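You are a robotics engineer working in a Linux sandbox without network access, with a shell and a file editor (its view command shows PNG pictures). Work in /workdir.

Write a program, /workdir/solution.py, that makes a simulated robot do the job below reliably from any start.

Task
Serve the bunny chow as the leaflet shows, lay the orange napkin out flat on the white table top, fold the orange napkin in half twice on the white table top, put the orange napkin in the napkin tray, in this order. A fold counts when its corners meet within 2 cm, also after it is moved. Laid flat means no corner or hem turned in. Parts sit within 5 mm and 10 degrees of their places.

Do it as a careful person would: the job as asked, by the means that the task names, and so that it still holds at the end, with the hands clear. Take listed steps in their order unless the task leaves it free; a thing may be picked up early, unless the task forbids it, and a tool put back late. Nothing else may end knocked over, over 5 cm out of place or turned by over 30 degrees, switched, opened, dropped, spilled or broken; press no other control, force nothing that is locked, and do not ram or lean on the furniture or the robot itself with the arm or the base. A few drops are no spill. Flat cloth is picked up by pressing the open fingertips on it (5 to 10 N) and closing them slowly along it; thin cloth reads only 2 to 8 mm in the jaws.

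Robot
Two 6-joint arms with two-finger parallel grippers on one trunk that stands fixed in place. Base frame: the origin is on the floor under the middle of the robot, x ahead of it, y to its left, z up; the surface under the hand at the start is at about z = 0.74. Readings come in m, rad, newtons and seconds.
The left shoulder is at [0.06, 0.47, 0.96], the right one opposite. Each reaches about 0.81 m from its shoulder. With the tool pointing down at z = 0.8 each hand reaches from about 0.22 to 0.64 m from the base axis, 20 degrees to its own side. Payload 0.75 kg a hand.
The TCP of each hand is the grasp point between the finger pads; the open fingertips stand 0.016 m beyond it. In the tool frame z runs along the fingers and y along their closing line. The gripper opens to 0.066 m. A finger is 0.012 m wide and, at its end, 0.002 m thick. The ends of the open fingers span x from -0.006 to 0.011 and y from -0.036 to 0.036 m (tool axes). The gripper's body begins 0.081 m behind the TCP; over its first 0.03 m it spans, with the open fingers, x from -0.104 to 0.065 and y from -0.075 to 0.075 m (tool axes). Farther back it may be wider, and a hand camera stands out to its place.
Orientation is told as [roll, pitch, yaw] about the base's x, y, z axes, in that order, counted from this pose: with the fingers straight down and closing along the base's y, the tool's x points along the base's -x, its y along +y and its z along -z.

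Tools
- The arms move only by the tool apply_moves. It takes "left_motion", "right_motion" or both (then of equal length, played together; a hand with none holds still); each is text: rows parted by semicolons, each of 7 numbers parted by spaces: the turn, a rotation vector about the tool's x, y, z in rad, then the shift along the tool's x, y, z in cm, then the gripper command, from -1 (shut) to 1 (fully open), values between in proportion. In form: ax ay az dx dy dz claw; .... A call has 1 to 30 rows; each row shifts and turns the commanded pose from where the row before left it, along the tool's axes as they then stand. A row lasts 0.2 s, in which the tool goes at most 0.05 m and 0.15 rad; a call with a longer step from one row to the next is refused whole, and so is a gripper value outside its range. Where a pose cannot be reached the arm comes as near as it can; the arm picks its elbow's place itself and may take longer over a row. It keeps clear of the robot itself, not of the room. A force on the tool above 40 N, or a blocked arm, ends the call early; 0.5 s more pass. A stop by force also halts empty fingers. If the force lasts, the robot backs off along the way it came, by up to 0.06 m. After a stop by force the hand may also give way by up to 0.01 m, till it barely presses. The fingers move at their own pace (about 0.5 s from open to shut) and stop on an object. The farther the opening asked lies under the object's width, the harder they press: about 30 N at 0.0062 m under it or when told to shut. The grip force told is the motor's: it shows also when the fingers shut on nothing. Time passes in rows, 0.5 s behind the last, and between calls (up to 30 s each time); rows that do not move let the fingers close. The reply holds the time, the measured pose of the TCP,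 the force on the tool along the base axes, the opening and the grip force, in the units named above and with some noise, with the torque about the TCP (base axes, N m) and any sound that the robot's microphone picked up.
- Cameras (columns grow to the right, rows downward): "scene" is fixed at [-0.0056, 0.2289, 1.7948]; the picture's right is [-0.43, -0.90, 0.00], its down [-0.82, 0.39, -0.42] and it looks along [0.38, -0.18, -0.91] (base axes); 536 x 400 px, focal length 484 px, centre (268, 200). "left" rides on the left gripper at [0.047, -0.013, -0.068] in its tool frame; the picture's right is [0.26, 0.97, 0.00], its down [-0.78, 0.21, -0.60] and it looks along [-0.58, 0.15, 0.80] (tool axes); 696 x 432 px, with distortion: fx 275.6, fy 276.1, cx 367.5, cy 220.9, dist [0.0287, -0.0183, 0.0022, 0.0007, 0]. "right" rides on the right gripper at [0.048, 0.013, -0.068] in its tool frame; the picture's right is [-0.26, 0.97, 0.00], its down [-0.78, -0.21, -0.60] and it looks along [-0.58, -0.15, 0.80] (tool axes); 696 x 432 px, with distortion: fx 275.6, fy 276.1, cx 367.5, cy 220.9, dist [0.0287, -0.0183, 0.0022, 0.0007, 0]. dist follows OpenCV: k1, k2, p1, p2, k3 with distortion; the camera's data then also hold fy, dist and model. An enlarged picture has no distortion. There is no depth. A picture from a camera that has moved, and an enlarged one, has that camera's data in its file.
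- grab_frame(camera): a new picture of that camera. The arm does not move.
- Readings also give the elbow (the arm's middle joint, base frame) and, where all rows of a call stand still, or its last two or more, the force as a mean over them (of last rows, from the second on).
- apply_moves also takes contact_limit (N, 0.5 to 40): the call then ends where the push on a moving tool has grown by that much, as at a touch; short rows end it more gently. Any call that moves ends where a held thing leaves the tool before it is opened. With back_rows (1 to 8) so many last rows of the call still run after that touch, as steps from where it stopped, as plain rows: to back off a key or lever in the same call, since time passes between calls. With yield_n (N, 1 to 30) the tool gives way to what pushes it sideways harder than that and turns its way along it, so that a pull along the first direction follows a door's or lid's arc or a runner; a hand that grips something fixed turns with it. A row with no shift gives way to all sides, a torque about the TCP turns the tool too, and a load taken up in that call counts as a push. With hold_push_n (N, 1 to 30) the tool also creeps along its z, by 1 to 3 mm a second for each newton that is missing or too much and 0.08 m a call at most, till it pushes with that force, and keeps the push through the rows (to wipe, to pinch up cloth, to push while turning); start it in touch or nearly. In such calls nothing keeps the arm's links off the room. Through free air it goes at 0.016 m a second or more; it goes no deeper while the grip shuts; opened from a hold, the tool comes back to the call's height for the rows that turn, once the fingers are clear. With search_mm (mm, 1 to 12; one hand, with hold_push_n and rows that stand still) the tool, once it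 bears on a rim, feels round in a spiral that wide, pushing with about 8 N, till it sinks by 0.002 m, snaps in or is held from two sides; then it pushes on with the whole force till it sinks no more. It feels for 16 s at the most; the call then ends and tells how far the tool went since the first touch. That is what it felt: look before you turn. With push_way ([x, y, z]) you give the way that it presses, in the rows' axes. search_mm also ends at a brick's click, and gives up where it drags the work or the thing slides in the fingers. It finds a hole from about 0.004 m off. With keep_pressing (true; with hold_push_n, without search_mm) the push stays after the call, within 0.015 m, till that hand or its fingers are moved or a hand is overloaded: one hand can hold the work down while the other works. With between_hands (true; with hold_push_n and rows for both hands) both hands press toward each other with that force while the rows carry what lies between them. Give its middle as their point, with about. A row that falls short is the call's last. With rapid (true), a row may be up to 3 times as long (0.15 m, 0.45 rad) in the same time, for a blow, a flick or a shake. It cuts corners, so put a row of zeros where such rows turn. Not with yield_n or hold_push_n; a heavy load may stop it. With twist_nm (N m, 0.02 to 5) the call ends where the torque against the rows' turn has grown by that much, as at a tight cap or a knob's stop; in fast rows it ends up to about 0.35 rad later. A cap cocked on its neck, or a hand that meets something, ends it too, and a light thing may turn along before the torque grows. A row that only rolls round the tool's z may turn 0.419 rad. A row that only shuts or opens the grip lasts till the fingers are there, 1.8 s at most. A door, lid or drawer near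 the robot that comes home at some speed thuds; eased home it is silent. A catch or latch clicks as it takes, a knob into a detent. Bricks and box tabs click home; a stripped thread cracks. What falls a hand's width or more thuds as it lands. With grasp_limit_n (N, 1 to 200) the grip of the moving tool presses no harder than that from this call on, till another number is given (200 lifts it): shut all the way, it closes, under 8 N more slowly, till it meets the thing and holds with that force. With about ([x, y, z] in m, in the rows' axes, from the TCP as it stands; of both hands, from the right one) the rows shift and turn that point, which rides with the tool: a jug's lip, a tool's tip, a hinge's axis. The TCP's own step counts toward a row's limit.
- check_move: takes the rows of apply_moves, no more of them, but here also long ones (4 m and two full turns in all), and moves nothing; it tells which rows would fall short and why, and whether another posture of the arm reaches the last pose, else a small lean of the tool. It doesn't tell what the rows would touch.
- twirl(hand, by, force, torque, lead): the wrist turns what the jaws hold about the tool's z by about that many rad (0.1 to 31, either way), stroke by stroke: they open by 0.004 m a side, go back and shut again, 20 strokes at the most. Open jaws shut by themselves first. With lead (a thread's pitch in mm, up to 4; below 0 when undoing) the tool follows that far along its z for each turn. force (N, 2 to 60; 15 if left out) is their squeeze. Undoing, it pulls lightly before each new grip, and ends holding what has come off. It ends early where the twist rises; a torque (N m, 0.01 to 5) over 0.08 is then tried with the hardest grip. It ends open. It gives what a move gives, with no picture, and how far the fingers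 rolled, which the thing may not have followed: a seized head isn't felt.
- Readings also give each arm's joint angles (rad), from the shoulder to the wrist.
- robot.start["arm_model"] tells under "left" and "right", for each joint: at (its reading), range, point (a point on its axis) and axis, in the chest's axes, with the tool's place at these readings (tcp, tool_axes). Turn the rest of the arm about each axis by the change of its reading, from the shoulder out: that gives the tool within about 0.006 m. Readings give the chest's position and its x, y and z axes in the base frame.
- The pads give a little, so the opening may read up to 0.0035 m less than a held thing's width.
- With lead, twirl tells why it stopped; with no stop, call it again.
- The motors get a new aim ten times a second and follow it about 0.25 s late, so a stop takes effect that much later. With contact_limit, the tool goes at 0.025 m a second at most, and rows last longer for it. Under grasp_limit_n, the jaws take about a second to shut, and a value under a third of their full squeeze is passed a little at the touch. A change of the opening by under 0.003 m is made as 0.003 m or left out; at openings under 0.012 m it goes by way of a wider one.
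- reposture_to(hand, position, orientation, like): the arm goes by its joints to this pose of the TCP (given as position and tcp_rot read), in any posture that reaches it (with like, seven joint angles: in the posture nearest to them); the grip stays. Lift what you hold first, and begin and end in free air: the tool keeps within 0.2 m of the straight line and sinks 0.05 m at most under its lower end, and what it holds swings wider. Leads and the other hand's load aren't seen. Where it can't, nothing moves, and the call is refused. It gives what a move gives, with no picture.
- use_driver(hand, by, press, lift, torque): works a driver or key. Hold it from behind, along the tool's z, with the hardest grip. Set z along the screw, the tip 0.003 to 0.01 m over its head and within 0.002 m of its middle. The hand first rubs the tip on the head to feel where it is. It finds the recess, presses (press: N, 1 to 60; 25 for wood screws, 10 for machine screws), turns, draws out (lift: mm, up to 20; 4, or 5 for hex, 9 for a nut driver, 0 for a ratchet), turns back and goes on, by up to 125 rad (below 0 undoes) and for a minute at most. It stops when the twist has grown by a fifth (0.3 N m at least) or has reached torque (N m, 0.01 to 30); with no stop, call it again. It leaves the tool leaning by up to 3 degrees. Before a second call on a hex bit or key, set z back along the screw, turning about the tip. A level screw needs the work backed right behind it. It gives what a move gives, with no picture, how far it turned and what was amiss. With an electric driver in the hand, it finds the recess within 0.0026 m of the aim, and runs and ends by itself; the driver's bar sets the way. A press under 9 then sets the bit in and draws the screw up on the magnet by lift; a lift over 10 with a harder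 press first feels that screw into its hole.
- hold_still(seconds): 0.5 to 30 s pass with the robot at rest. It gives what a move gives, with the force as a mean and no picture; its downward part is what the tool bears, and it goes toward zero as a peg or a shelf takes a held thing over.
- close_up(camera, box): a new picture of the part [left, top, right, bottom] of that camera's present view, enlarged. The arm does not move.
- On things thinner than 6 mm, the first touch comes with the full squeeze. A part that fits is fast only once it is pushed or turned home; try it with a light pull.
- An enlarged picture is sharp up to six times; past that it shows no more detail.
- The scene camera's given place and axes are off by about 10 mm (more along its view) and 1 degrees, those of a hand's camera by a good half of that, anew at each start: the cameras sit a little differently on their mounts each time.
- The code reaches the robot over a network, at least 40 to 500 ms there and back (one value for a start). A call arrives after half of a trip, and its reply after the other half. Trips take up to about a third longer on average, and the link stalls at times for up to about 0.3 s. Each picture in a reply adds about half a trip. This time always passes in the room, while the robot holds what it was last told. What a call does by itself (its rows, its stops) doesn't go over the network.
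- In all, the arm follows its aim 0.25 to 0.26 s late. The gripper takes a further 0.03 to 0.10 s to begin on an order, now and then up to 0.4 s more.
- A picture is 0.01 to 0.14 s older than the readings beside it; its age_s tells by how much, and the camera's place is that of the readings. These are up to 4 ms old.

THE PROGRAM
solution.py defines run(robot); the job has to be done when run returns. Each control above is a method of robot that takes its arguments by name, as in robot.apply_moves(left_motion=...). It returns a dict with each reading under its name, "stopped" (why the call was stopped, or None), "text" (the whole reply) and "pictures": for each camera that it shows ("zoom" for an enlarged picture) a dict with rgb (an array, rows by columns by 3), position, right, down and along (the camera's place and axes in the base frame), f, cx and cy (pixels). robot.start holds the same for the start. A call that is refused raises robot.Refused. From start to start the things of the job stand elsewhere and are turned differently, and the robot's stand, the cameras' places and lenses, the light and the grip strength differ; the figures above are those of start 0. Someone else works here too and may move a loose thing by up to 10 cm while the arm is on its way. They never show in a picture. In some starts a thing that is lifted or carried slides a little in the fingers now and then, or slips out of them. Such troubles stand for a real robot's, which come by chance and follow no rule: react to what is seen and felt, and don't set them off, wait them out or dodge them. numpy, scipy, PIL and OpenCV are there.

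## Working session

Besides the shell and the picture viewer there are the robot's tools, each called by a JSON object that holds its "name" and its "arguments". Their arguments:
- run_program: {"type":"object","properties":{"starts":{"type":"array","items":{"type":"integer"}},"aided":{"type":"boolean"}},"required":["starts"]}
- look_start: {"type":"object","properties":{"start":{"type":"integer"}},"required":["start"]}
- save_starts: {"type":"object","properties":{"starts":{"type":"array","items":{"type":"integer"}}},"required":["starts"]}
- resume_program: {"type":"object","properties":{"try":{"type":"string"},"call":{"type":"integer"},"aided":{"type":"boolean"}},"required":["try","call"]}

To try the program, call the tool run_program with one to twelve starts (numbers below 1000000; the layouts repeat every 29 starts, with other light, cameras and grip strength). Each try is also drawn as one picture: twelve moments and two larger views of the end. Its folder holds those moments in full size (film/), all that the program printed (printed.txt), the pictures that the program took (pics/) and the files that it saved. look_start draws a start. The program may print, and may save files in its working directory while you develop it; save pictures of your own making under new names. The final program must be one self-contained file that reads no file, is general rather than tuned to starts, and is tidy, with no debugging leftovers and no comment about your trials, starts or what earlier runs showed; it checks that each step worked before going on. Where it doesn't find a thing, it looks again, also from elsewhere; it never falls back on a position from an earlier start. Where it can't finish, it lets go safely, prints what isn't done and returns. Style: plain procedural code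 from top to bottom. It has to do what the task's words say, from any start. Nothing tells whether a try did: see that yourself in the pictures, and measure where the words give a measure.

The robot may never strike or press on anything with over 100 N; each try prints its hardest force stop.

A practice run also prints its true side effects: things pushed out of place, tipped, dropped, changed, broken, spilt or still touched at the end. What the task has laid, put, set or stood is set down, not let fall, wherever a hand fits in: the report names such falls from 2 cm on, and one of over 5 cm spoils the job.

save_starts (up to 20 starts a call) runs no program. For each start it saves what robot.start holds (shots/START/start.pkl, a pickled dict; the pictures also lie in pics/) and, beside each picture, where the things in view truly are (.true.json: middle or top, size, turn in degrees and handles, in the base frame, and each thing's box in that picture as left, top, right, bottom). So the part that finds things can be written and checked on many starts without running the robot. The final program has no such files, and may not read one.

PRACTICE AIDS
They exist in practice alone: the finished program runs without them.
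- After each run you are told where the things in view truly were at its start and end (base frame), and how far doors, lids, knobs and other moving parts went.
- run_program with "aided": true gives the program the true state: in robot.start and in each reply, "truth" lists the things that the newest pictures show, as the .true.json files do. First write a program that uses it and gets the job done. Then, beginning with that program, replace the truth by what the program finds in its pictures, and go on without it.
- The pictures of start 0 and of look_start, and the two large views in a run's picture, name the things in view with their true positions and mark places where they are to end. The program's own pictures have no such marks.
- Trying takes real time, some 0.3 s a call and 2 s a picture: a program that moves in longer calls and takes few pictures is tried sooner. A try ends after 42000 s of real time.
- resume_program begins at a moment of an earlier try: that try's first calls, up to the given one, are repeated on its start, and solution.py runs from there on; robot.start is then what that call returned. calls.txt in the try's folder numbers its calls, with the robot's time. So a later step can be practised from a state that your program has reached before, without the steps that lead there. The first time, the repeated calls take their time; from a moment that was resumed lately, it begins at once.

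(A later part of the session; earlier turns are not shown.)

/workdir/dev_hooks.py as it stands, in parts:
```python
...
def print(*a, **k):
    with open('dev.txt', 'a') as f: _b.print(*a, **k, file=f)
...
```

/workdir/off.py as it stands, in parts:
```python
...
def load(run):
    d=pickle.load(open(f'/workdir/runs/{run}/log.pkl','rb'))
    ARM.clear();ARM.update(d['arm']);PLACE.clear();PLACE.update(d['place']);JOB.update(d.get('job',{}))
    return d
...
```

```bash
cd /workdir && cat src/p4_room.py && cat sm.py mg.py show.sh && for s in 16 7 1; do echo "== $s"; sed -n '/checkpoint flat/,$p' runs/111_start$s/dev.txt | cut -c1-190; done
```

```text
# ---------------------------------------------------------------- keeping clear

# The hand's body as boxes of (x from, x to, half y, back from, back to), counted from the fingertips.
HAND_BOXES = ((-0.04, 0.028, 0.078, 0.088, 0.122), (0.028, 0.062, 0.024, 0.085, 0.11),
              (-0.12, -0.04, 0.027, 0.11, 0.155), (-0.043, 0.025, 0.04, 0.13, 0.21))
DECK_FRONT, DECK_TOP = 0.165, 0.89


def hand_points(opening):
    """Points on the hand's surface in the tool's axes, the fingers' ends left out."""
    points = [(x, sign * (opening / 2 + y), -back) for back in (0.008, 0.018, 0.03, 0.045, 0.06, 0.075)
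              for x in (-0.005 - 0.4 * back, 0.0, 0.005 + 0.26 * back)
              for y in (0.09 * back, 0.002 + min(0.42 * back, 0.028)) for sign in (-1, 1)]
    for low, high, half, *backs in HAND_BOXES:
        points += [(x, y, -back) for x in np.linspace(low, high, 3) for y in np.linspace(-half, half, 2 + int(half / 0.015))
                   for back in backs]
    return np.array(points)


def clearance(poses, points, skip=()):
    """For each pose, how near these points of the hand come to anything."""
    points = poses[..., None, :3] + points @ np.swapaxes(attitude(poses), -1, -2)
    gaps = [points[..., 2] - TABLE + 0.012, np.maximum(points[..., 0] - DECK_FRONT + 0.01, points[..., 2] - DECK_TOP)]
    gaps += [np.maximum(*distance_to(name, points)) for name in PLACE if name in SIZE and name not in skip]
    if "leaflet" in PLACE:
        aside = np.abs(own_frame(PLACE["leaflet"], points)[..., 1]) - LEAFLET_HALF
        gaps.append(np.max([0.9 * before_leaflet(points), aside, points[..., 2] - TABLE - LEAFLET_HEIGHT], 0) - 0.004)
    return np.min(gaps, 0).min(-1)


def unwound(hand, poses):
    """These poses, with each yaw on the turn that the wrist can take."""
    poses, outward = np.array(poses, float), bearing(hand, poses)
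    poses[..., 5] = outward + wrap(poses[..., 5] - outward)
    return poses


def strain(hand, poses):
    """0 where the arm is at ease, rising to 1 near its limits and to 100 beyond them."""
    q = joints_for(hand, poses)
    room = np.minimum(q - JOINT_LOW, JOINT_HIGH - q).min(-1)
    return np.where(reachable(hand, poses), np.maximum(np.clip(1 - room / 0.2, 0, 1), np.clip(2 - q[..., 2] / 0.4, 0, 1)), 100.0)


def backed(poses, by):
    """These poses, drawn back along the fingers."""
    poses = np.array(poses, float)
    poses[..., :3] -= by * attitude(poses)[..., 2]
    return poses


def combinations(*choices):
    return np.stack(np.meshgrid(*choices, indexing="ij"), -1).reshape(-1, len(choices))


def travel(hand, goal, opening=None, load=None, skip=(), pace=0.03):
    """Go to a pose over whatever lies between; load holds points of what the hand carries."""
    start = ARM[hand]["goal"]
    points = np.vstack([hand_points(OPENING if load is None else gap(hand)), [[0, 0, 0]] if load is None else load])
    best = (-1.0, None)
    for height, pull in combinations(max(start[2], goal[2]) + np.arange(0, 0.15, 0.015), [0.0, 0.1]):
        first, last = np.r_[start[:2], height, start[3:]], np.r_[goal[:2], height, goal[3:]]
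        middle = (first + last) / 2
        middle[0] = max(middle[0] - pull, min(middle[0], 0.32))
        room = clearance(np.vstack([np.linspace(first, middle, 12)[1:], np.linspace(middle, last, 12)[:-1]]), points, skip).min()
        if room > best[0] + 0.003:
            best = (room, [first, middle, last, goal] if pull else [first, last, goal])
        if room > 0.028:
            break
    return glide({hand: best[1]}, pace, opening)


def park(hand):
    if length(ARM[hand]["goal"] - rest_pose(hand)) > 0.01:
        travel(hand, rest_pose(hand))


def view_pose(hand, target, distance, yaw=None):
    """A clear pose from which the hand's camera looks down on this point as steeply as it can."""
    target = at_height(target, TABLE)
    yaw = bearing(hand, target) / 2 if yaw is None else yaw
    angles = combinations([-0.3, 0.0, 0.3], np.arange(-0.7, 0.55, 0.1), yaw + np.arange(-1.2, 1.3, 0.3))
    poses = unwound(hand, aim_camera(hand, target, distance, angles))
    eyes, _ = camera_at(hand, poses[:, :3], attitude(poses), ARM[hand]["fault"])
    cost = (length(unit(eyes - target)[:, :2]) * 3 + np.abs(angles[:, 0]) + np.abs(angles[:, 2] - yaw) * 0.4 + strain(hand, poses)
            + 50 * (clearance(poses, hand_points(OPENING)) < 0.035) + 50 * (poses[:, 2] < TABLE + 0.09))
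    return poses[cost.argmin()]


def nearer_hand(point):
    return "left" if point[1] > 0.05 else "right"


def look_at(hand, target, distance, **carrying):
    park(other(hand))
    travel(hand, view_pose(hand, target, distance), **(carrying or {"opening": OPENING}))
    return look(hand)


# ---------------------------------------------------------------- touching down

def push_felt(hand):
    return JOB["reply"][hand + "_wrist_force"][2] - ARM[hand]["idle"]


def lower(poses, heights):
    """Come down to these poses through these heights, noting at the first what force is felt in free air."""
    for step, height in enumerate(heights):
        creep({hand: raised(pose, height) for hand, pose in poses.items()}, pace=0.012)
        if not step:
            for hand in poses:
                ARM[hand]["idle"] = JOB["reply"][hand + "_wrist_force"][2]


def press(hands, force, deepest=0.004):
    """Lean the shoulders on until the hands push down with this force, or have sunk that far below their goals."""
    for _ in range(8):
        weak = [hand for hand in hands if push_felt(hand) < force - 1 and where(hand)[2] > ARM[hand]["goal"][2] - deepest]
        if not weak:
            return
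        for hand in weak:
            ARM[hand]["lead"][1] += np.clip((force - push_felt(hand)) / 700, 0.002, 0.012)
        play({hand: [np.r_[ARM[hand]["goal"], ARM[hand]["opening"]]] * 2 for hand in weak})
import sys,glob,re
pat=sys.argv[2]
for r in sorted(glob.glob('runs/%s_start*'%sys.argv[1]),key=lambda r:int(r.split('start')[1])):
    print('==',r[5:])
    for l in open(r+'/dev.txt'):
        if re.search(pat,l):
            l=l.rstrip().replace('d01,12,23,30,02,13 ','').replace('np.float64','')
            if len(sys.argv)>3: l=re.sub(sys.argv[3],'',l)
            print(l[:170])
# mg.py RUN H glob [index] [crop]: one picture for each start
import sys,glob,cv2,numpy as np
H=int(sys.argv[2]);ims=[]
for r in sorted(glob.glob('runs/%s_start*'%sys.argv[1]),key=lambda r:int(r.split('start')[1])):
    fs=sorted(glob.glob(r+'/'+sys.argv[3]+'.png'))
    if len(sys.argv)>4 and sys.argv[4]!='all': fs=eval('fs[%s]'%sys.argv[4])
    for f in fs:
        i=cv2.imread(f)
        if len(sys.argv)>5: a,b,c,d=map(int,sys.argv[5].split(','));i=i[b:d,a:c]
        i=cv2.resize(i,(int(H*i.shape[1]/i.shape[0]),H),interpolation=cv2.INTER_AREA);cv2.putText(i,r.split('start')[1]+':'+f.split('/')[-1][1:-4],(2,14),0,.5,(0,160,0),2);ims.append(i)
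L=[[]]
for i in ims:
    if sum(k.shape[1] for k in L[-1])+i.shape[1]>2000: L.append([])
    L[-1].append(i)
L=[np.hstack(l) for l in L];W=max(r.shape[1] for r in L)
cv2.imwrite('v/a.png',np.vstack([np.pad(r,((0,0),(0,W-r.shape[1]),(0,0))) for r in L]))
#!/bin/bash
# show.sh N: dev.txt of the newest N runs, and a montage with one row for each
cd /workdir; R=$(ls -d runs/* | tail -$1); for r in $R; do echo "== $r"; cat $r/dev.txt | cut -c1-${4:-230}; done
python3 - "${2:-330}" "${3:-x*}" $R <<'P'
import sys,cv2,numpy as np,glob
H=int(sys.argv[1]);rows=[]
for r in sys.argv[3:]:
    ims=[]
    for f in sorted(glob.glob(r+'/'+sys.argv[2]+'.png')):
        i=cv2.imread(f);i=cv2.resize(i,(int(H*i.shape[1]/i.shape[0]),H),interpolation=cv2.INTER_AREA);cv2.putText(i,r.split('start')[1]+':'+f.split('/')[-1][1:-4],(2,14),0,.5,(0,120,0),2);ims.append(i)
    rows+=ims
L=[[]]
for i in rows:
    if sum(k.shape[1] for k in L[-1])+i.shape[1]>2000: L.append([])
    L[-1].append(i)
L=[np.hstack(l) for l in L];W=max(r.shape[1] for r in L)
cv2.imwrite('v/a.png',np.vstack([np.pad(r,((0,0),(0,W-r.shape[1]),(0,0))) for r in L]))
P
== 16
checkpoint flat call 386 time 641.4
   fold costs [np.float64(0.7), np.float64(232.5)]
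FOLD 1 [1.   0.06] 265,167,1 288,-125,1 578,-107,1 548,171,4 open 0.98 top 14 d01,12,23,30,02,13 [293, 291, 280, 283, 416, 394]
   corner left [0.    0.002 0.    0.048]
   corner right [-0.002  0.    -0.08   0.062]
   touch [(array([1. , 0.4, 2.1]), 9.0), (array([0.6, 0.1, 2.2]), 9.7)] gap [0.0028, 0.0042]
   pinched 0>3: -238,5,-1 1>2: -247,12,2 open 0.89 top 23
   lifted 0>3: -182,10,52 1>2: -187,9,50 open 0.68 top 76
   behind left 0.0 0.0
   behind right 0.0 0.03
   apex 0>3: -146,9,96 1>2: -140,8,101 open 0.54 top 121
   land left [[ 0.004 -0.002  0.    -0.114]]
   land right [[-0.01   0.002 -0.08   0.106]]
   down 0>3: -54,8,8 1>2: -68,6,12 open 0.5 top 36
   pulled 0>3: -30,4,12 1>2: -68,0,10 open 0.5 top 37
      496,175,17 515,-102,11 583,-98,1 526,173,5 open 0.5 top 37 d01,12,23,30,02,13 [278, 69, 277, 32, 287, 275]
   dropped 0>3: -18,2,21 1>2: -55,1,25 open 0.5 top 26
checkpoint drop1 call 423 time 695.1
   brushed 0>3: 9,5,15 1>2: -7,7,12 open 0.5 top 17
   off 0>3: -4,5,24 1>2: -9,9,14 open 0.5 top 27
   brushed 0>3: 14,5,0 1>2: -7,7,13 open 0.49 top 15
   off 0>3: 14,10,11 1>2: -9,8,14 open 0.51 top 16
L2 share 0.495 [0.76 0.94 0.96 0.82] [-3.  8. -4.  2.] 539,180,13 573,-97,15 582,-104,1 526,169,2 open 0.51 top 16 d01,12,23,30,02,13 [279, 18, 279, 20, 287, 270]
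   CHECK 2 ok
checkpoint f1 call 457 time 757.0
L2 share 0.485 [0.95 0.91 0.85 0.6 ] [-6.  1. -3.  1.] 560,-54,22 283,-74,15 276,-84,1 551,-44,2 open 0.5 top 22 d01,12,23,30,02,13 [278, 19, 278, 24, 286, 270]
   CHECK 2 ok
checkpoint turned call 480 time 807.5
   fold costs [np.float64(0.8), np.float64(337.7)]
FOLD 2 [1.   0.08] 560,-54,22 283,-74,15 276,-84,1 551,-44,2 open 0.5 top 22 d01,12,23,30,02,13 [278, 19, 278, 24, 286, 270]
   corner left [0.    0.    0.    0.047]
   corner right [ 0.002 -0.002  0.     0.101]
   touch [(array([-1.2,  0.9,  2.9]), 12.5), (array([ 0.9, -0.1,  2.4]), 11.6)]   [492] stop: row 4 (right hand): the held thing left the tool; the comma []
 gap [0.0042, 0.0025]
   pinched 2>3: -234,10,14 1>0: -239,32,8 open 0.46 top 34
   lifted 2>3: -167,5,68 1>0: -172,23,65 open 0.36 top 91
   behind left 0.0 0.01
   behind right 0.0 0.0
   apex 2>3: -124,5,123 1>0: -127,24,122 open 0.29 top 147
   land left [[ 0.004 -0.02  -0.08   0.025]]
   land right [[-0.01  -0.012 -0.16  -0.201]]
   down 2>3: -45,-7,31 1>0: -49,16,34 open 0.27 top 55
   pulled 2>3: -32,-5,31 1>0: -36,17,33 open 0.25 top 55
      529,-78,22 492,-64,55 489,-75,34 520,-67,3 open 0.25 top 55 d01,12,23,30,02,13 [52, 24, 45, 24, 42, 59]
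   dropped 2>3: -2,-9,25 1>0: 5,5,-6 open 0.27 top 27
checkpoint drop2 call 517 time 855.5
   brushed 2>3: 6,-20,5 1>0: 8,6,1 open 0.24 top 23
   off 2>3: 5,-20,14 1>0: 7,6,-3 open 0.26 top 21
   brushed 2>3: 8,-19,11 1>0: 7,6,-2 open 0.24 top 27
   off 2>3: 6,-20,12 1>0: 4,6,-3 open 0.25 top 21
L4 share 0.243 [0.67 0.71 0.72 0.62] [-9. -3.  5.  5.] 525,-81,6 529,-75,3 522,-82,13 514,-63,1 open 0.25 top 21 d01,12,23,30,02,13 [8, 14, 24, 22, 8, 19]
   CHECK 4 ok
F2 max 24 rel 11,-18,5 15,-12,2 8,-19,12 c3 [514. -63.   1.] open 0.25 top 21
checkpoint f2 call 557 time 930.6
   carry costs [12, 62, 9, 9, 19, 19, 22, 72] out 135 [0.3259 0.4735 0.1461]
   carry [[0.407, 0.05, 0.74, -0.1, -0.0, 0.785], [0.393, 0.064, 0.79, 0.0, -0.0, 0.785], [0.43, 0.396, 0.82, -0.0, -0.0, 0.932], [0.306, 0.488, 0.81, -0.0, -0.0, 0.932], [0.268, 0.516, 0.76
   start max 24 rel 11,-18,5 15,-12,2 8,-19,12 c3 [514. -63.   1.] open 0.25 top 21
   touch [(array([ 1.8, -0.7,  4.7]), 12.7)]   [573] stop: row 4 (left hand): the force on the tool passed its limit a []
 gap [0.0025]
   pinched max 22 rel 12,-17,7 17,-8,3 7,-9,13 c3 [505. -50.   1.] open 0.24 top 26
   rim max 21 rel 11,-15,8 17,-5,3 7,-6,14 c3 [448. 274.   1.] open 0.2 top 83
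   in max 17 rel 8,-10,11 14,-3,4 2,-5,10 c3 [375. 396.   8.] open 0.25 top 32
TRAY max 17 rel 8,-10,11 14,-3,4 2,-5,10 c3 [375. 396.   8.] open 0.27 top 25
   in tray [-0.006 -0.016] 11.0 0.099
TRAY max 17 rel 9,-12,8 14,-1,1 3,-5,9 c3 [386. 419.   7.] open 0.26 top 25
   in tray [-0.003 -0.003] -1.0 0.077
checkpoint tray call 602 time 1002.0
   slide [ 0.3007 -0.284   4.6796] [ 0.3104 -0.0045  4.629 ]
   push right [ 0.2971 -0.396   0.747   0.      0.5    -1.6036] 0.6209612515984069
   slide [ 0.3034 -0.223   4.668 ] [ 0.3104 -0.0045  4.629 ]
   push right [ 0.2984 -0.3349  0.747   0.      0.5    -1.6152] 0.6209612515984069
   slide [ 0.3068 -0.1611  4.6547] [ 0.3104 -0.0045  4.629 ]
   push right [ 0.3004 -0.2729  0.747   0.      0.6    -1.6285] 0.6301318035175348
   slide [ 0.3112 -0.1004  4.6431] [ 0.3104 -0.0045  4.629 ]
   push right [ 0.3035 -0.2121  0.747   0.      0.6    -1.6401] 0.630131803517537
   slide [ 0.3164 -0.0405  4.6299] [ 0.3104 -0.0045  4.629 ]
   push right [ 0.3071 -0.1521  0.747   0.      0.6    -1.6533] 0.8263484894202976
   slide [ 0.32   -0.005   4.6152] [ 0.3104 -0.0045  4.629 ]
END ['loaf', 'plug', 'chutney', 'carrot', 'raita', 'spoon', 'napkin laid flat', 'first fold', 'second fold', 'napkin in the tray', 'board back in its place'] 1122.5
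   TRUE loaf [ 0.8 -0.5] yaw 0 tilt 0 [0.749, 0.809]
   TRUE plug [ 3.  -2.3] yaw 0 tilt 0 [0.8, 0.824]
   TRUE chutney [ 0.  -1.2] yaw 0 tilt 0 [0.749, 0.781]
   TRUE carrot [-0.2 -0.8] yaw 0 tilt 0 [0.749, 0.781]
   TRUE raita [-0.4 -1.2] yaw 0 tilt 0 [0.749, 0.781]
   TRUE spoon [-2.5 -2. ] yaw 0 tilt 0 [0.749, 0.761]
== 7
checkpoint flat call 404 time 736.4
   fold costs [np.float64(0.4), np.float64(202.1)]
FOLD 1 [1.   0.05] 305,175,1 303,-114,1 592,-109,1 582,171,1 open 0.98 top 7 d01,12,23,30,02,13 [289, 289, 280, 277, 404, 399]
   corner left [ 0.     0.004 -0.08   0.049]
   corner right [ 0.    -0.002  0.     0.004]
   touch [(array([ 1.5, -0.3,  2.2]), 7.5), (array([0.9, 3.1, 2.7]), 8.1)] gap [0.0022, 0.0088]
   pinched 0>3: -237,4,11 1>2: -259,10,-1 open 0.92 top 18
   lifted 0>3: -182,11,61 1>2: -201,0,46 open 0.69 top 66
   behind left 0.0 0.0
   behind right 0.0 0.01
   apex 0>3: -153,11,105 1>2: -157,-1,96 open 0.58 top 113
   land left [[ 0.002  0.    -0.08  -0.064]]
   land right [[ 0.004  0.002 -0.08   0.239]]
   down 0>3: -65,10,22 1>2: -65,-2,8 open 0.52 top 28
   pulled 0>3: -44,14,21 1>2: -34,0,9 open 0.48 top 28
      527,179,22 539,-110,10 573,-108,1 572,167,1 open 0.48 top 28 d01,12,23,30,02,13 [289, 35, 275, 51, 291, 279]
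   dropped 0>3: -40,13,13 1>2: -38,3,5 open 0.49 top 15
checkpoint drop1 call 440 time 789.4
   brushed 0>3: -15,10,3 1>2: -9,7,7 open 0.48 top 16
   off 0>3: 2,13,1 1>2: 6,8,19 open 0.49 top 20
   brushed 0>3: 11,14,1 1>2: 17,4,5 open 0.5 top 15
   off 0>3: 7,15,0 1>2: 13,5,13 open 0.49 top 15
L2 share 0.478 [0.35 0.89 0.66 0.75] [-11.  -5.  -2.   4.] 568,185,1 574,-103,14 561,-109,1 562,170,1 open 0.49 top 15 d01,12,23,30,02,13 [288, 19, 279, 16, 294, 274]
   CHECK 2 ok
checkpoint f1 call 476 time 863.9
L2 share 0.480 [0.82 0.6  0.77 0.35] [-11.  -2. -11.   3.] 579,-62,1 295,-80,14 288,-68,1 564,-56,1 open 0.51 top 15 d01,12,23,30,02,13 [285, 19, 276, 16, 291, 270]
   CHECK 2 ok
checkpoint turned call 499 time 920.9
   fold costs [np.float64(1.1), np.float64(208.5)]
FOLD 2 [1.   0.07] 579,-62,1 295,-80,14 288,-68,1 564,-56,1 open 0.51 top 15 d01,12,23,30,02,13 [285, 19, 276, 16, 291, 270]
   corner left [0.    0.002 0.    0.357]
   corner right [-0.002  0.002  0.     0.204]
   touch [(array([-0.9, -0.2,  3.1]), 12.0), (array([1.5, 1.3, 2.1]), 12.7)] gap [0.0034, 0.0032]
   pinched 2>3: -236,13,-1 1>0: -254,2,12 open 0.45 top 28
   lifted 2>3: -188,11,46 1>0: -203,2,59 open 0.37 top 74
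   behind left 0.0 0.0
   behind right 0.0 0.05
   apex 2>3: -140,10,103 1>0: -156,2,116 open 0.28 top 131
   land left [[0.01  0.    0.    0.164]]
   land right [[0.012 0.    0.    0.265]]
   down 2>3: -46,12,14 1>0: -65,2,25 open 0.26 top 41
   pulled 2>3: -46,14,15 1>0: -67,4,26 open 0.26 top 42
      589,-65,1 522,-66,27 526,-49,16 573,-60,1 open 0.26 top 42 d01,12,23,30,02,13 [72, 21, 51, 17, 67, 58]
   dropped 2>3: -1,13,23 1>0: -15,5,20 open 0.26 top 23
checkpoint drop2 call 535 time 978.0
   brushed 2>3: 14,18,3 1>0: -3,6,4 open 0.25 top 20
   off 2>3: 10,13,15 1>0: -7,6,13 open 0.26 top 19
   brushed 2>3: 9,9,15 1>0: -5,6,13 open 0.25 top 25
   off 2>3: 9,10,15 1>0: -6,6,12 open 0.26 top 16
L4 share 0.246 [0.51 0.86 0.76 0.65] [-9.  0.  3.  4.] 584,-66,1 578,-60,13 575,-48,15 567,-59,0 open 0.26 top 16 d01,12,23,30,02,13 [15, 13, 20, 18, 25, 17]
   CHECK 4 ok
F2 max 25 rel 16,-9,1 11,-2,13 9,10,15 c3 [567. -59.   0.] open 0.26 top 16
checkpoint f2 call 573 time 1059.2
   carry costs [11, 61, 10, 10, 20, 20, 21, 71] out 138 [0.3337 0.5622 0.3414]
   carry [[0.438, 0.06, 0.74, -0.1, -0.0, 0.844], [0.423, 0.073, 0.79, 0.0, -0.0, 0.844], [0.451, 0.506, 0.82, -0.0, -0.0, 1.127], [0.311, 0.573, 0.81, -0.0, -0.0, 1.127], [0.269, 0.593, 0.7
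   start max 25 rel 16,-9,1 11,-2,13 9,10,15 c3 [567. -59.   0.] open 0.26 top 16
   touch [(array([0.3, 0.2, 2.9]), 12.6)]   [588] stop: row 7 (left hand): the held thing left the tool; the comman []
 gap [0.0029]
   pinched max 29 rel 15,-8,0 7,-4,11 2,14,13 c3 [559. -51.   1.] open 0.24 top 24
   rim max 29 rel 17,-8,0 7,-1,11 6,14,15 c3 [514. 389.   1.] open 0.2 top 89
   in max 37 rel 2,8,-2 -5,21,9 -6,34,12 c3 [438. 488.  10.] open 0.26 top 35
TRAY max 36 rel 2,7,-1 -5,20,10 -5,33,13 c3 [438. 489.   9.] open 0.27 top 24
   in tray [-0.001 -0.012] 4.0 0.096
TRAY max 40 rel 3,8,0 -8,22,14 -26,29,10 c3 [440. 499.   6.] open 0.28 top 27
   in tray [-0.    -0.005] 1.0 0.086
checkpoint tray call 618 time 1150.5
   slide [ 0.3314 -0.2833  4.8213] [ 0.3084 -0.0728  4.7494]
   push right [ 0.3436 -0.3947  0.747   0.      0.4    -1.4619] 0.4411769490644295
   slide [ 0.3246 -0.2214  4.8176] [ 0.3084 -0.0728  4.7494]
   push right [ 0.3364 -0.3328  0.747   0.      0.4    -1.4655] 0.44117694906443095
   slide [ 0.3189 -0.1564  4.81  ] [ 0.3084 -0.0728  4.7494]
   push right [ 0.3298 -0.2679  0.747   0.      0.4    -1.4732] 0.4411769490644285
   slide [ 0.3132 -0.0933  4.8025] [ 0.3084 -0.0728  4.7494]
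   push right [ 0.3233 -0.2049  0.747   0.      0.4    -1.4806] 0.4411769490644285
   slide [ 0.3113 -0.0701  4.7896] [ 0.3084 -0.0728  4.7494]
END ['loaf', 'plug', 'chutney', 'carrot', 'raita', 'spoon', 'napkin laid flat', 'first fold', 'second fold', 'napkin in the tray', 'board back in its place'] 1259.4
   TRUE loaf [ 0.8 -0.6] yaw 0 tilt 0 [0.749, 0.809]
   TRUE plug [ 2.7 -1.7] yaw 0 tilt 0 [0.8, 0.824]
   TRUE chutney [-0.3 -0.2] yaw 0 tilt 0 [0.749, 0.781]
   TRUE carrot [-0.5 -0.7] yaw 0 tilt 0 [0.749, 0.781]
   TRUE raita [-0.1  0.9] yaw 0 tilt 0 [0.749, 0.781]
   TRUE spoon [ 3.4 -1.1] yaw 0 tilt 0 [0.749, 0.761]
== 1
checkpoint flat call 353 time 636.7
   fold costs [np.float64(0.4), np.float64(3.5)]
FOLD 1 [ 1.   -0.01] 299,181,2 302,-114,1 591,-118,1 594,178,2 open 0.98 top 7 d01,12,23,30,02,13 [295, 289, 296, 295, 418, 413]
   corner left [ 0.     0.002  0.    -0.004]
   corner right [ 0.    -0.002  0.     0.033]
   touch [(array([0.7, 0.9, 3.2]), 9.2), (array([ 0.1, -0.2,  1.1]), 9.1)] gap [0.0021, 0.0021]
   pinched 0>3: -252,-12,11 1>2: -248,2,4 open 0.89 top 20
   lifted 0>3: -196,-8,60 1>2: -196,-2,51 open 0.72 top 66
   behind left 0.0 0.05
   behind right 0.0 0.12
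   apex 0>3: -145,-9,114 1>2: -150,-1,102 open 0.55 top 120
   land left [[-0.002  0.002  0.08   0.049]]
   land right [[0.006 0.008 0.    0.124]]
   down 0>3: -60,-10,21 1>2: -71,-1,12 open 0.5 top 28
   pulled 0>3: -53,-12,19 1>2: -73,-4,11 open 0.5 top 27
      538,172,21 545,-109,12 618,-106,1 591,183,2 open 0.5 top 27 d01,12,23,30,02,13 [281, 74, 290, 57, 290, 296]
   dropped 0>3: -49,-10,15 1>2: -62,-3,7 open 0.51 top 17
checkpoint drop1 call 386 time 694.0
   brushed 0>3: 3,-9,-1 1>2: -41,19,21 open 0.49 top 24
   off 0>3: -1,-6,1 1>2: -39,20,24 open 0.51 top 28
   brushed 0>3: 0,-6,1 1>2: -9,6,11 open 0.49 top 12
   off 0>3: -1,-4,1 1>2: -9,3,12 open 0.51 top 13
L2 share 0.487 [0.89 0.93 0.72 0.67] [-9. -5.  4.  6.] 587,179,3 588,-110,13 597,-113,1 588,183,2 open 0.51 top 13 d01,12,23,30,02,13 [289, 15, 296, 4, 292, 293]
   CHECK 2 ok
checkpoint f1 call 418 time 765.0
L2 share 0.483 [0.94 0.89 0.79 0.82] [-3. -3. -2.  0.] 578,-65,2 290,-61,14 286,-70,1 583,-67,2 open 0.52 top 14 d01,12,23,30,02,13 [288, 16, 297, 5, 292, 293]
   CHECK 2 ok
checkpoint turned call 441 time 820.5
   fold costs [np.float64(1.1), np.float64(203.6)]
FOLD 2 [1.   0.01] 578,-65,2 290,-61,14 286,-70,1 583,-67,2 open 0.52 top 14 d01,12,23,30,02,13 [288, 16, 297, 5, 292, 293]
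   corner left [0.    0.    0.    0.115]
   corner right [-0.002  0.     0.     0.183]
   touch [(array([-1.1,  1.1,  4.5]), 13.3), (array([ 1.8, -2.5,  0.7]), 11.7)] gap [0.0024, 0.0028]
   pinched 2>3: -250,17,-1 1>0: -250,27,35 open 0.44 top 37
   lifted 2>3: -209,19,46 1>0: -207,27,84 open 0.39 top 86
   behind left 0.0 0.08
   behind right 0.0 0.27
   apex 2>3: -155,20,104 1>0: -153,26,142 open 0.3 top 144
   land left [[ 0.014 -0.008 -0.08   0.063]]
   land right [[ 0.004  0.    -0.08  -0.316]]
   down 2>3: -62,24,12 1>0: -64,28,50 open 0.26 top 52
   pulled 2>3: -72,20,10 1>0: -75,24,48 open 0.25 top 50
      587,-75,2 512,-52,50 519,-58,12 591,-77,2 open 0.25 top 50 d01,12,23,30,02,13 [92, 39, 75, 4, 71, 96]
   dropped 2>3: -41,23,19 1>0: 0,27,6 open 0.26 top 24
checkpoint drop2 call 476 time 877.9
   brushed 2>3: -8,32,2 1>0: 5,29,1 open 0.26 top 29
   off 2>3: -14,28,10 1>0: 0,27,6 open 0.26 top 20
   brushed 2>3: -11,26,14 1>0: 0,25,6 open 0.26 top 29
   off 2>3: -14,25,11 1>0: 0,28,5 open 0.27 top 20
L4 share 0.257 [0.77 0.65 0.84 0.78] [-5. -1.  5.  7.] 579,-75,3 579,-47,8 566,-51,13 580,-76,2 open 0.27 top 20 d01,12,23,30,02,13 [28, 14, 31, 2, 29, 30]
   CHECK 4 ok
F2 max 31 rel -1,1,1 2,29,6 -12,26,11 c3 [580. -76.   2.] open 0.27 top 20
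checkpoint f2 call 516 time 962.8
   carry costs [13, 63, 9, 9, 19, 18, 73, 23] out 138 [0.3736 0.4037 0.0364]
   carry [[0.439, 0.057, 0.74, -0.1, -0.0, 0.833], [0.424, 0.07, 0.79, 0.0, -0.0, 0.833], [0.469, 0.315, 0.82, -0.0, -0.0, 0.822], [0.355, 0.421, 0.81, -0.0, -0.0, 0.822], [0.321, 0.453, 0.7
   start max 31 rel -1,1,1 2,29,6 -12,26,11 c3 [580. -76.   2.] open 0.27 top 20
   touch [(array([ 0.7, -0.7,  4.5]), 12.4)]   [531] stop: row 7 (left hand): the held thing left the tool; the comman []
 gap [0.0024]
   pinched max 38 rel -1,2,1 -1,35,5 -15,33,10 c3 [574. -71.   2.] open 0.26 top 21
   rim max 42 rel -1,2,1 -1,37,5 -13,38,11 c3 [501. 168.   2.] open 0.21 top 90
   in max 38 rel 1,1,0 4,30,-15 -10,35,-9 c3 [432. 306.  27.] open 0.27 top 38
TRAY max 34 rel 2,1,0 5,30,-15 -7,32,-10 c3 [432. 306.  27.] open 0.28 top 27
   in tray [-0.003 -0.01 ] 10.0 0.1
TRAY max 44 rel -1,3,1 0,39,5 -13,41,12 c3 [446. 312.   7.] open 0.29 top 22
   in tray [-0.007 -0.002] 5.0 0.09
checkpoint tray call 558 time 1044.4
   slide [ 0.3255 -0.2837  4.6142] [ 0.3383 -0.1663  4.6019]
   push right [ 0.3145 -0.3952  0.747   0.      0.4    -1.669 ] 0.5112240479725891
   slide [ 0.3338 -0.2123  4.5836] [ 0.3383 -0.1663  4.6019]
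   push right [ 0.3194 -0.3233  0.747   0.      0.5    -1.6996] 0.5339792404918182
   slide [ 0.3414 -0.1579  4.5688] [ 0.3383 -0.1663  4.6019]
END ['loaf', 'plug', 'chutney', 'carrot', 'raita', 'spoon', 'napkin laid flat', 'first fold', 'second fold', 'napkin in the tray', 'board back in its place'] 1106.7
   TRUE loaf [-1.5 -1.1] yaw 0 tilt 0 [0.749, 0.809]
   TRUE plug [-3.3 -2.4] yaw 0 tilt 0 [0.8, 0.824]
   TRUE chutney [ 0.1 -1.9] yaw 0 tilt 0 [0.749, 0.781]
   TRUE carrot [-0.7 -1. ] yaw 0 tilt 0 [0.749, 0.781]
   TRUE raita [ 0.1 -0.9] yaw 0 tilt 0 [0.749, 0.781]
   TRUE spoon [-0.2 -2.1] yaw 0 tilt 0 [0.749, 0.761]
```

```bash
cd /workdir && ls -la --time-style=+%H:%M e2*.py e3*.py | awk '{print $5,$6,$7}' | tr '\n' ';'; grep -il "middle\|mid" e*.py; ls runs | tail -75 | tr '\n' ' '; python3 - <<'P'
import json,glob
d=json.load(open(glob.glob('shots/0/pics/*scene*.true.json')[0] if glob.glob('shots/0/pics/*scene*.true.json') else glob.glob('shots/0/*scene*.true.json')[0]))
for t in (d if isinstance(d,list) else d.get('things',d)):
    if 'napkin' in t['name']: print(t)
P
```

```text
813 01:31 e2.py;1611 11:41 e20.py;824 12:06 e21.py;268 12:06 e22.py;205 12:06 e23.py;733 12:35 e24.py;176 12:53 e25.py;1358 13:47 e26.py;1633 15:12 e27.py;205 15:12 e28.py;1885 15:32 e29.py;736 05:31 e3.py;440 15:32 e30.py;2634 16:10 e31.py;248 16:10 e32.py;1937 17:19 e33.py;218 17:19 e34.py;394 19:47 e35.py;108 20:49 e36.py;1427 20:33 e37.py;818 21:01 e38.py;e17.py
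e18.py
e19.py
e26.py
e27.py
e28.py
e29.py
e30.py
ex_cloth.py
066_start13 067_start13 068_start8 069_start8 070_start0 070_start1 070_start10 070_start2 070_start3 070_start4 070_start5 070_start6 070_start7 070_start9 071_start0 071_start1 071_start10 071_start2 071_start3 071_start4 071_start5 071_start6 071_start7 071_start9 072_start8 073_start8 074_start8 075_start8 076_start8 077_start8 078_start8 079_start8 080_start8 081_start8 082_start8 083_start8 084_start8 085_start8 086_start8 087_start8 088_start8 089_start8 090_start8 091_start8 092_start0 093_start0 094_start0 095_start5 096_start5 097_start5 098_start0 099_start5 100_start0 101_start0 102_start0 103_start0 104_start0 105_start0 106_start0 107_start0 108_start0 109_start0 110_start0 111_start1 111_start10 111_start11 111_start12 111_start13 111_start14 111_start15 111_start16 111_start17 111_start2 111_start3 111_start7 {'name': 'orange napkin', 'centre': [0.471, 0.186, 0.759], 'corners': [[0.577, 0.158, 0.744], [0.531, 0.258, 0.743], [0.391, 0.2, 0.741], [0.506, 0.051, 0.741]], 'top_z': 0.805, 'own_corners': [[0.447, 0.205, 0.741], [0.422, 0.133, 0.749], [0.506, 0.051, 0.741], [0.531, 0.258, 0.743]], 'lies_open': 0.28, 'box': [174, 181, 234, 251]}
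{'name': 'napkin tray', 'centre': [0.389, 0.428, 0.754], 'size': [0.205, 0.205, 0.028], 'yaw': -78.0, 'tilt': 0, 'foot_top_z': [0.74, 0.768], 'box': [40, 230, 170, 317]}
```

```bash
cd /workdir && cat e26.py e27.py e29.py e30.py; for r in 082 083 084 085 086 087 088 089 090 091; do echo "== $r"; ls runs/${r}_start8/x*.png 2>/dev/null | wc -l; grep -v "touch\|corner" runs/${r}_start8/dev.txt | cut -c1-150 | head -14; done
```

```text
def midfold(Q,opening,inset=0.02,force=8.0):
    fw=unit((Q[[0,3]]-Q[[1,2]])[:,:2].sum(0));near=Q[[1,2],:2].mean(0);width=length(Q[1,:2]-Q[2,:2])
    place=np.r_[near+0.148*fw,heading(fw)];span=width-2*inset
    print('   place',place,width,length(Q[[0,3],:2].mean(0)-near))
    P=pair_poses(place,span,0,0,opening)
    hover(P)
    ok=pinch(P,opening,force);nap('   pinched')
    glide_pair([pair_poses(place,span,0,0.08)]);nap('   80')
    glide_pair([pair_poses(place,span,0,0.15),pair_poses(place,span,-0.08,0.155)]);nap('   155');snap('hang','scene',np.r_[place[:2],.8],.25)
    glide_pair([pair_poses(place,span,a,h) for a,h in((-0.06,0.13),(-0.02,0.095))]);nap('   95')
    glide_pair([pair_poses(place,span,a,h) for a,h in((0.03,0.05),(0.065,0.022))]);nap('   22')
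    rows=[{h:np.r_[p,o] for h,p in pair_poses(place,span,a,0.022).items()} for a,o in zip(np.linspace(.068,.09,4),(0,.044,.044,.044))]
    play({h:[r[h] for r in rows] for h in HANDS});set_opening(HANDS,.044);lift_off(HANDS);nap('   dropped')
    JOB['cloth']=place[:2]+circle(.1)
def run(robot):
    resume(robot,'068','flat')
    try:
        midfold(JOB['Q'],0.044);Q=lies_in_layers(2);checkpoint('f1')
        turn_strip(np.array([-1.0,0]));vs,Q=top('turned');JOB['Q']=Q;checkpoint('turned')
        midfold(Q,0.05,0.022,9.0);lies_in_layers(4);checkpoint('f2')
    finally: dump()
def RUN(): return int(_os.getcwd().split('/')[-1][:3])
def mid2(Q,opening,insets,force=9.0,twice=0,lean=0.35,taut=True):
    fw=unit((Q[[0,3]]-Q[[1,2]])[:,:2].sum(0));mid=Q[:,:2].mean(0);width=(length(Q[1,:2]-Q[2,:2])+length(Q[0,:2]-Q[3,:2]))/2
    place=np.r_[mid,heading(fw)];span=width-sum(insets);place[:2]=laid([0,(insets[1]-insets[0])/2],place)
    print('VARIANT',opening,insets,force,twice,lean)
    def PP(a,h,o=0.0): return {k:cloth_pose(k,laid([a,SIDE[k]*span/2],place),h,place[2]+SIDE[k]*np.pi/2,o,lean)[0] for k in HANDS}
    P=PP(0,0,opening)
    hover(P)
    pinch(P,opening,force);nap('   pinched')
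    if twice:
        set_opening(HANDS,0.014);glide(PP(0,0.012,opening),pace=.01);nap('   let')
        pinch(P,twice,force);nap('   pinched')
    glide_pair([PP(0,0.07)]);C=nap('   70');snap('70','right')
    if max(length(C[0]-C[3]),length(C[1]-C[2]))>0.02: return False
    if taut:
        s0=hands_span()
        for span in np.arange(span+.004,span+.03,.004):
            creep(PP(0,0.07))
            if span-hands_span()>0.004: break
        print('   span',s0,span,hands_span());span=hands_span()-0.001
    glide_pair([PP(0,0.15),PP(-0.08,0.155)]);nap('   155');snap('hang','scene',np.r_[place[:2],.8],.25)
    glide_pair([PP(a,h) for a,h in((-0.06,0.13),(-0.02,0.095),(0.03,0.05),(0.065,0.022))]);nap('   22')
    rows=[{h:np.r_[p,o] for h,p in PP(a,0.022).items()} for a,o in zip(np.linspace(.068,.09,4),(0,.044,.044,.044))]
    play({h:[r[h] for r in rows] for h in HANDS});set_opening(HANDS,.044);lift_off(HANDS);nap('   dropped')
    JOB['cloth']=place[:2]+circle(.1);lies_in_layers(4);checkpoint('f2')
def RUN(): return int(_os.getcwd().split('/')[-1][:3])
def side(tag,target,hand='right',r=0.07):
    v=look(hand);u=project(v,np.array([target]))[0];s=r*276/length(v['eye']-target)
    p=JOB['robot'].close_up(camera=hand,box=[int(max(0,u[0]-s*1.3)),int(max(0,u[1]-s)),int(min(696,u[0]+s*1.3)),int(min(432,u[1]+s))])['pictures']['zoom']
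    _DEV['n']+=1;cv2.imwrite('x%02d_%s.png'%(_DEV['n'],tag),p['rgb'][...,::-1])
def midv(Q,opening,force,ys,lean=0.35):
    fw=unit((Q[[0,3]]-Q[[1,2]])[:,:2].sum(0));place=np.r_[Q[:,:2].mean(0),heading(fw)]
    H=list(ys);one=len(H)==1
    print('VARIANT mid',opening,force,ys)
    def PP(a,h,o=0.0): return {k:cloth_pose(k,laid([a,ys[k]],place),h,place[2]+SIDE[k]*np.pi/2*(-1 if one else 1),o,-0.2 if one else lean)[0] for k in H}
    def G(r): glide({k:[p[k] for p in r] for k in H},0.015)
    P=PP(0,0,opening);hover(P)
    if one: travel('right',np.r_[laid([0,-.24],place),.79,0,-.55,place[2]+np.pi/2],OPENING)
    tg=lambda z:np.r_[laid([0,-.075],place),TABLE+z]
    pinch(P,opening,force);nap('   pinched')
    if one: side('pinched',tg(.01))
    G([PP(0,0.07)]);nap('   70')
    if one: side('70',tg(.04))
    G([PP(0,0.15)])
    if one: side('150',tg(.08),r=.09)
    G([PP(-0.08,0.165)]);nap('   165')
    G([PP(a,h) for a,h in((-0.06,0.13),(-0.02,0.095),(0.03,0.05),(0.065,0.022))])
    rows=[{h:np.r_[p,o] for h,p in PP(a,0.022).items()} for a,o in zip(np.linspace(.068,.09,4),(0,.044,.044,.044))]
    play({h:[r[h] for r in rows] for h in H});set_opening(H,.044);lift_off(H)
    if one: side('laid',tg(.0),r=.09)
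    JOB['cloth']=place[:2]+circle(.1);lies_in_layers(4);checkpoint('f2')
_pinch=pinch
def classical(Q,inside,opening,force):
    global pinch
    print('VARIANT classical',inside,opening,force)
    HEM_GRIPS[2]=(inside,opening,-1,0.3)
    pinch=lambda p,o,f:_pinch(p,o,force)
    fold(Q,2);lies_in_layers(4);checkpoint('f2')
def run(robot):
    resume(robot,'068','turned');Q=JOB['Q'];two={'left':.052,'right':-.048}
    try:
        {78:lambda:classical(Q,.024,.036,8.),79:lambda:classical(Q,.032,.044,16.),80:lambda:classical(Q,.046,.058,12.),
         81:lambda:midv(Q,.062,18.,two),82:lambda:midv(Q,.048,18.,two),83:lambda:midv(Q,.062,14.,{'left':0.}),84:lambda:midv(Q,.062,14.,{'left':.03}),85:lambda:midv(Q,.048,14.,{'left':0.})}[RUN()]()
    finally: dump()
== 082
1
VARIANT mid 0.048 18.0 {'left': 0.052, 'right': -0.048}
   pinched 542,-75,2 307,-77,9 303,-79,1 560,-60,3 open 0.43 top 22 d01,12,23,30,02,13 [235, 9, 258, 23, 239, 254]
   70 503,-88,3 303,-75,11 298,-77,1 527,-75,3 open 0.4 top 62 d01,12,23,30,02,13 [201, 11, 229, 27, 205, 224]
   165 358,-89,37 324,-76,20 351,-76,10 354,-78,13 open 0.08 top 163 d01,12,23,30,02,13 [40, 29, 5, 27, 31, 31]
L4 share 0.241 [0.7  0.88 0.95 0.81] [-6. -5. -3.  8.] 462,-65,1 380,-84,5 376,-87,1 379,-79,0 open 0.26 top 21 d01,12,23,30,02,13 [84, 6, 9, 84, 89, 
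checkpoint f2 call 489 time 807.0
== 083
5
VARIANT mid 0.062 14.0 {'left': 0.0}
   pinched 538,-78,4 319,-80,11 310,-87,1 546,-77,1 open 0.39 top 45 d01,12,23,30,02,13 [219, 15, 236, 9, 228, 227]
   70 509,-74,4 333,-79,8 324,-84,1 517,-74,1 open 0.38 top 74 d01,12,23,30,02,13 [176, 12, 193, 9, 185, 184]
   165 382,-27,24 335,-67,32 343,-55,16 364,-56,11 open 0.09 top 170 d01,12,23,30,02,13 [62, 22, 22, 37, 49, 37]
L4 share 0.221 [0.74 0.78 0.69 0.46] [-19. -11. -10.   7.] 457,-3,1 398,-91,6 390,-89,1 393,-89,1 open 0.24 top 29 d01,12,23,30,02,13 [106, 10, 3, 107
checkpoint f2 call 496 time 801.8
== 084
5
VARIANT mid 0.062 14.0 {'left': 0.03}
   pinched 565,-42,3 291,-54,11 286,-56,1 568,-41,1 open 0.44 top 22 d01,12,23,30,02,13 [274, 11, 282, 4, 279, 277]
   70 552,-7,3 292,-35,11 285,-38,1 557,-7,1 open 0.4 top 59 d01,12,23,30,02,13 [262, 13, 274, 5, 269, 267]
   165 375,-3,2 313,6,1 313,4,1 383,-7,1 open 0.12 top 163 d01,12,23,30,02,13 [63, 2, 71, 9, 62, 71]
L4 share 0.240 [0.58 0.6  0.85 0.59] [-8. -6.  3.  3.] 411,-2,2 333,-10,5 324,-6,1 408,4,1 open 0.25 top 22 d01,12,23,30,02,13 [78, 11, 85, 7, 87, 76]
checkpoint f2 call 493 time 796.5
== 085
5
VARIANT mid 0.048 14.0 {'left': 0.0}
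   pinched 553,-71,4 310,-85,9 306,-88,1 555,-71,1 open 0.43 top 42 d01,12,23,30,02,13 [243, 9, 250, 4, 248, 246]
   70 523,-75,5 319,-84,11 316,-88,1 525,-75,1 open 0.4 top 70 d01,12,23,30,02,13 [204, 11, 209, 4, 207, 206]
   165 334,-80,25 305,-36,13 318,-60,12 328,-60,17 open 0.09 top 158 d01,12,23,30,02,13 [54, 27, 11, 22, 29, 33]
L4 share 0.244 [0.   0.75 0.   0.67] [-10.  -8.  -4.  -2.] 396,-94,1 376,-82,13 375,-83,1 388,-84,1 open 0.26 top 31 d01,12,23,30,02,13 [26, 12, 13, 1
checkpoint f2 call 496 time 801.5
== 086
3
VARIANT carry 1 0.046 0.058 16.0 False 0.0
start max 20 rel -2,0,1 -5,-5,2 -14,-11,9 c3 [554. -55.   1.] open 0.27 top 15
   [511] stop:  [('left ', 'row 1: joint 2 at its end (1 is at the shoulder); short by 0.014 m and 0.')]
spun max 21 rel -2,0,1 -6,-5,3 -15,-10,10 c3 [326.  84.   1.] open 0.27 top 16
 gap [0.0025]
   pinched max 22 rel -2,0,1 -7,-6,1 -18,-8,9 c3 [291. 114.   1.] open 0.23 top 32
   rim max 36 rel -3,-1,1 -12,-9,0 -28,-22,4 c3 [295. 244.   1.] open 0.2 top 88
   in max 48 rel -10,-4,-1 -21,-12,-1 -41,-23,13 c3 [287. 333.   8.] open 0.25 top 46
   let go max 49 rel -10,-4,0 -21,-13,0 -41,-21,14 c3 [288. 332.   7.] open 0.27 top 35
TRAY max 50 rel -10,-4,0 -20,-13,0 -42,-21,16 c3 [289. 330.   7.] open 0.28 top 31
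== 087
3
VARIANT carry -1 0.046 0.058 16.0 False 0.0
start max 20 rel -2,0,1 -5,-5,2 -14,-11,9 c3 [554. -55.   1.] open 0.27 top 15
spun max 18 rel -3,0,1 -6,-4,3 -13,-9,10 c3 [444. 274.   1.] open 0.27 top 14
   pinched max 25 rel -1,2,1 -8,-8,14 -10,-12,20 c3 [413. 284.   5.] open 0.23 top 31
   rim max 69 rel 31,-38,33 25,-51,36 22,-56,33 c3 [379. 331.  27.] open 0.2 top 84
   in max 62 rel 40,-37,11 35,-45,15 31,-51,14 c3 [367. 444.   5.] open 0.24 top 41
   let go max 60 rel 41,-35,1 38,-46,6 32,-50,6 c3 [369. 443.   5.] open 0.25 top 28
TRAY max 60 rel 41,-35,1 38,-46,6 32,-50,6 c3 [369. 443.   5.] open 0.25 top 27
== 088
3
VARIANT carry 0 0.046 0.058 16.0 False 0.0
start max 20 rel -2,0,1 -5,-5,2 -14,-11,9 c3 [554. -55.   1.] open 0.27 top 15
spun max 20 rel -2,-1,1 -6,-5,2 -15,-9,10 c3 [474. 141.   1.] open 0.27 top 15
 gap [0.0015]
   pinched max 11 rel -1,-1,1 -4,-2,3 -5,3,9 c3 [472. 153.   1.] open 0.25 top 21
   rim max 62 rel -2,1,2 1,60,3 -1,62,6 c3 [438. 171.   1.] open 0.27 top 78
   in max 100 rel -1,3,2 9,84,33 5,91,41 c3 [398. 260.   1.] open 0.3 top 45
   let go max 100 rel -2,3,2 8,84,32 4,91,41 c3 [399. 261.   1.] open 0.3 top 44
TRAY max 100 rel -2,3,2 8,84,32 4,91,41 c3 [399. 261.   1.] open 0.3 top 44
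== 089
3
VARIANT carry 0.5 0.05 0.06 16.0 False 0.0
start max 20 rel -2,0,1 -5,-5,2 -14,-11,9 c3 [554. -55.   1.] open 0.27 top 15
   [510] stop:  [('left ', 'row 1: joint 2 at its end (1 is at the shoulder); short by 0.01 m and 0.0')]
   [514] stop:  [('left ', 'row 2: joint 2 at its end (1 is at the shoulder); short by 0.007 m and 0.')]
spun max 21 rel -2,-1,1 -5,-6,3 -14,-11,10 c3 [420.  75.   1.] open 0.28 top 15
 gap [0.0028]
   pinched max 17 rel -2,0,1 -6,-3,2 -14,-2,10 c3 [416.  88.   1.] open 0.25 top 18
   rim max 18 rel -3,0,1 -6,-3,3 -15,-1,10 c3 [398. 188.   1.] open 0.22 top 76
   in max 39 rel 1,-3,22 -4,-4,27 -13,-1,37 c3 [379. 300.   8.] open 0.23 top 45
   let go max 40 rel 1,-3,25 -5,-4,29 -13,-1,38 c3 [379. 300.   8.] open 0.24 top 46
TRAY max 41 rel 1,-3,25 -5,-4,29 -13,-1,39 c3 [379. 300.   8.] open 0.24 top 47
== 090
3
VARIANT carry 1 0.022 0.036 16.0 True 0.0
start max 20 rel -2,0,1 -5,-5,2 -14,-11,9 c3 [554. -55.   1.] open 0.27 top 15
flattened max 20 rel -2,0,1 -6,-5,3 -15,-10,9 c3 [547. -57.   1.] open 0.27 top 13
   [533] stop:  [('left ', 'row 1: joint 2 at its end (1 is at the shoulder); short by 0.01 m and 0.0')]
spun max 20 rel -2,0,1 -6,-5,3 -14,-9,10 c3 [324.  94.   1.] open 0.27 top 13
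 gap [0.0015]
   pinched max 32 rel -2,-1,1 -5,-6,2 -28,-14,8 c3 [324. 105.   1.] open 0.27 top 17
   rim max 41 rel -2,1,1 -4,-5,2 -35,-19,7 c3 [306. 218.   1.] open 0.24 top 77
   in max 44 rel -1,0,1 -4,-3,2 -39,-18,8 c3 [295. 334.   6.] open 0.28 top 35
   let go max 42 rel -1,0,1 -3,-3,2 -37,-19,8 c3 [295. 334.   6.] open 0.28 top 22
TRAY max 42 rel 0,0,1 -3,-3,2 -37,-19,8 c3 [295. 334.   6.] open 0.29 top 21
== 091
3
VARIANT carry 1 0.106 0.064 18.0 False 0.0
start max 20 rel -2,0,1 -5,-5,2 -14,-11,9 c3 [554. -55.   1.] open 0.27 top 15
   [511] stop:  [('left ', 'row 1: joint 2 at its end (1 is at the shoulder); short by 0.008 m and 0.')]
spun max 20 rel -2,-1,1 -6,-5,3 -14,-10,10 c3 [326.  86.   1.] open 0.27 top 15
   pinched max 24 rel -2,-2,0 -9,-4,4 -21,-2,12 c3 [332.  86.   1.] open 0.23 top 25
   rim max 138 rel -2,-1,2 -27,35,4 -136,18,15 c3 [328. 153.   1.] open 0.31 top 76
   in max 142 rel -2,0,3 -25,49,8 -138,23,26 c3 [323. 199.   1.] open 0.33 top 59
   let go max 139 rel -1,-1,3 -25,51,6 -135,20,23 c3 [324. 200.   1.] open 0.33 top 58
TRAY max 139 rel -1,-1,3 -25,51,6 -135,20,23 c3 [324. 200.   1.] open 0.33 top 58
```

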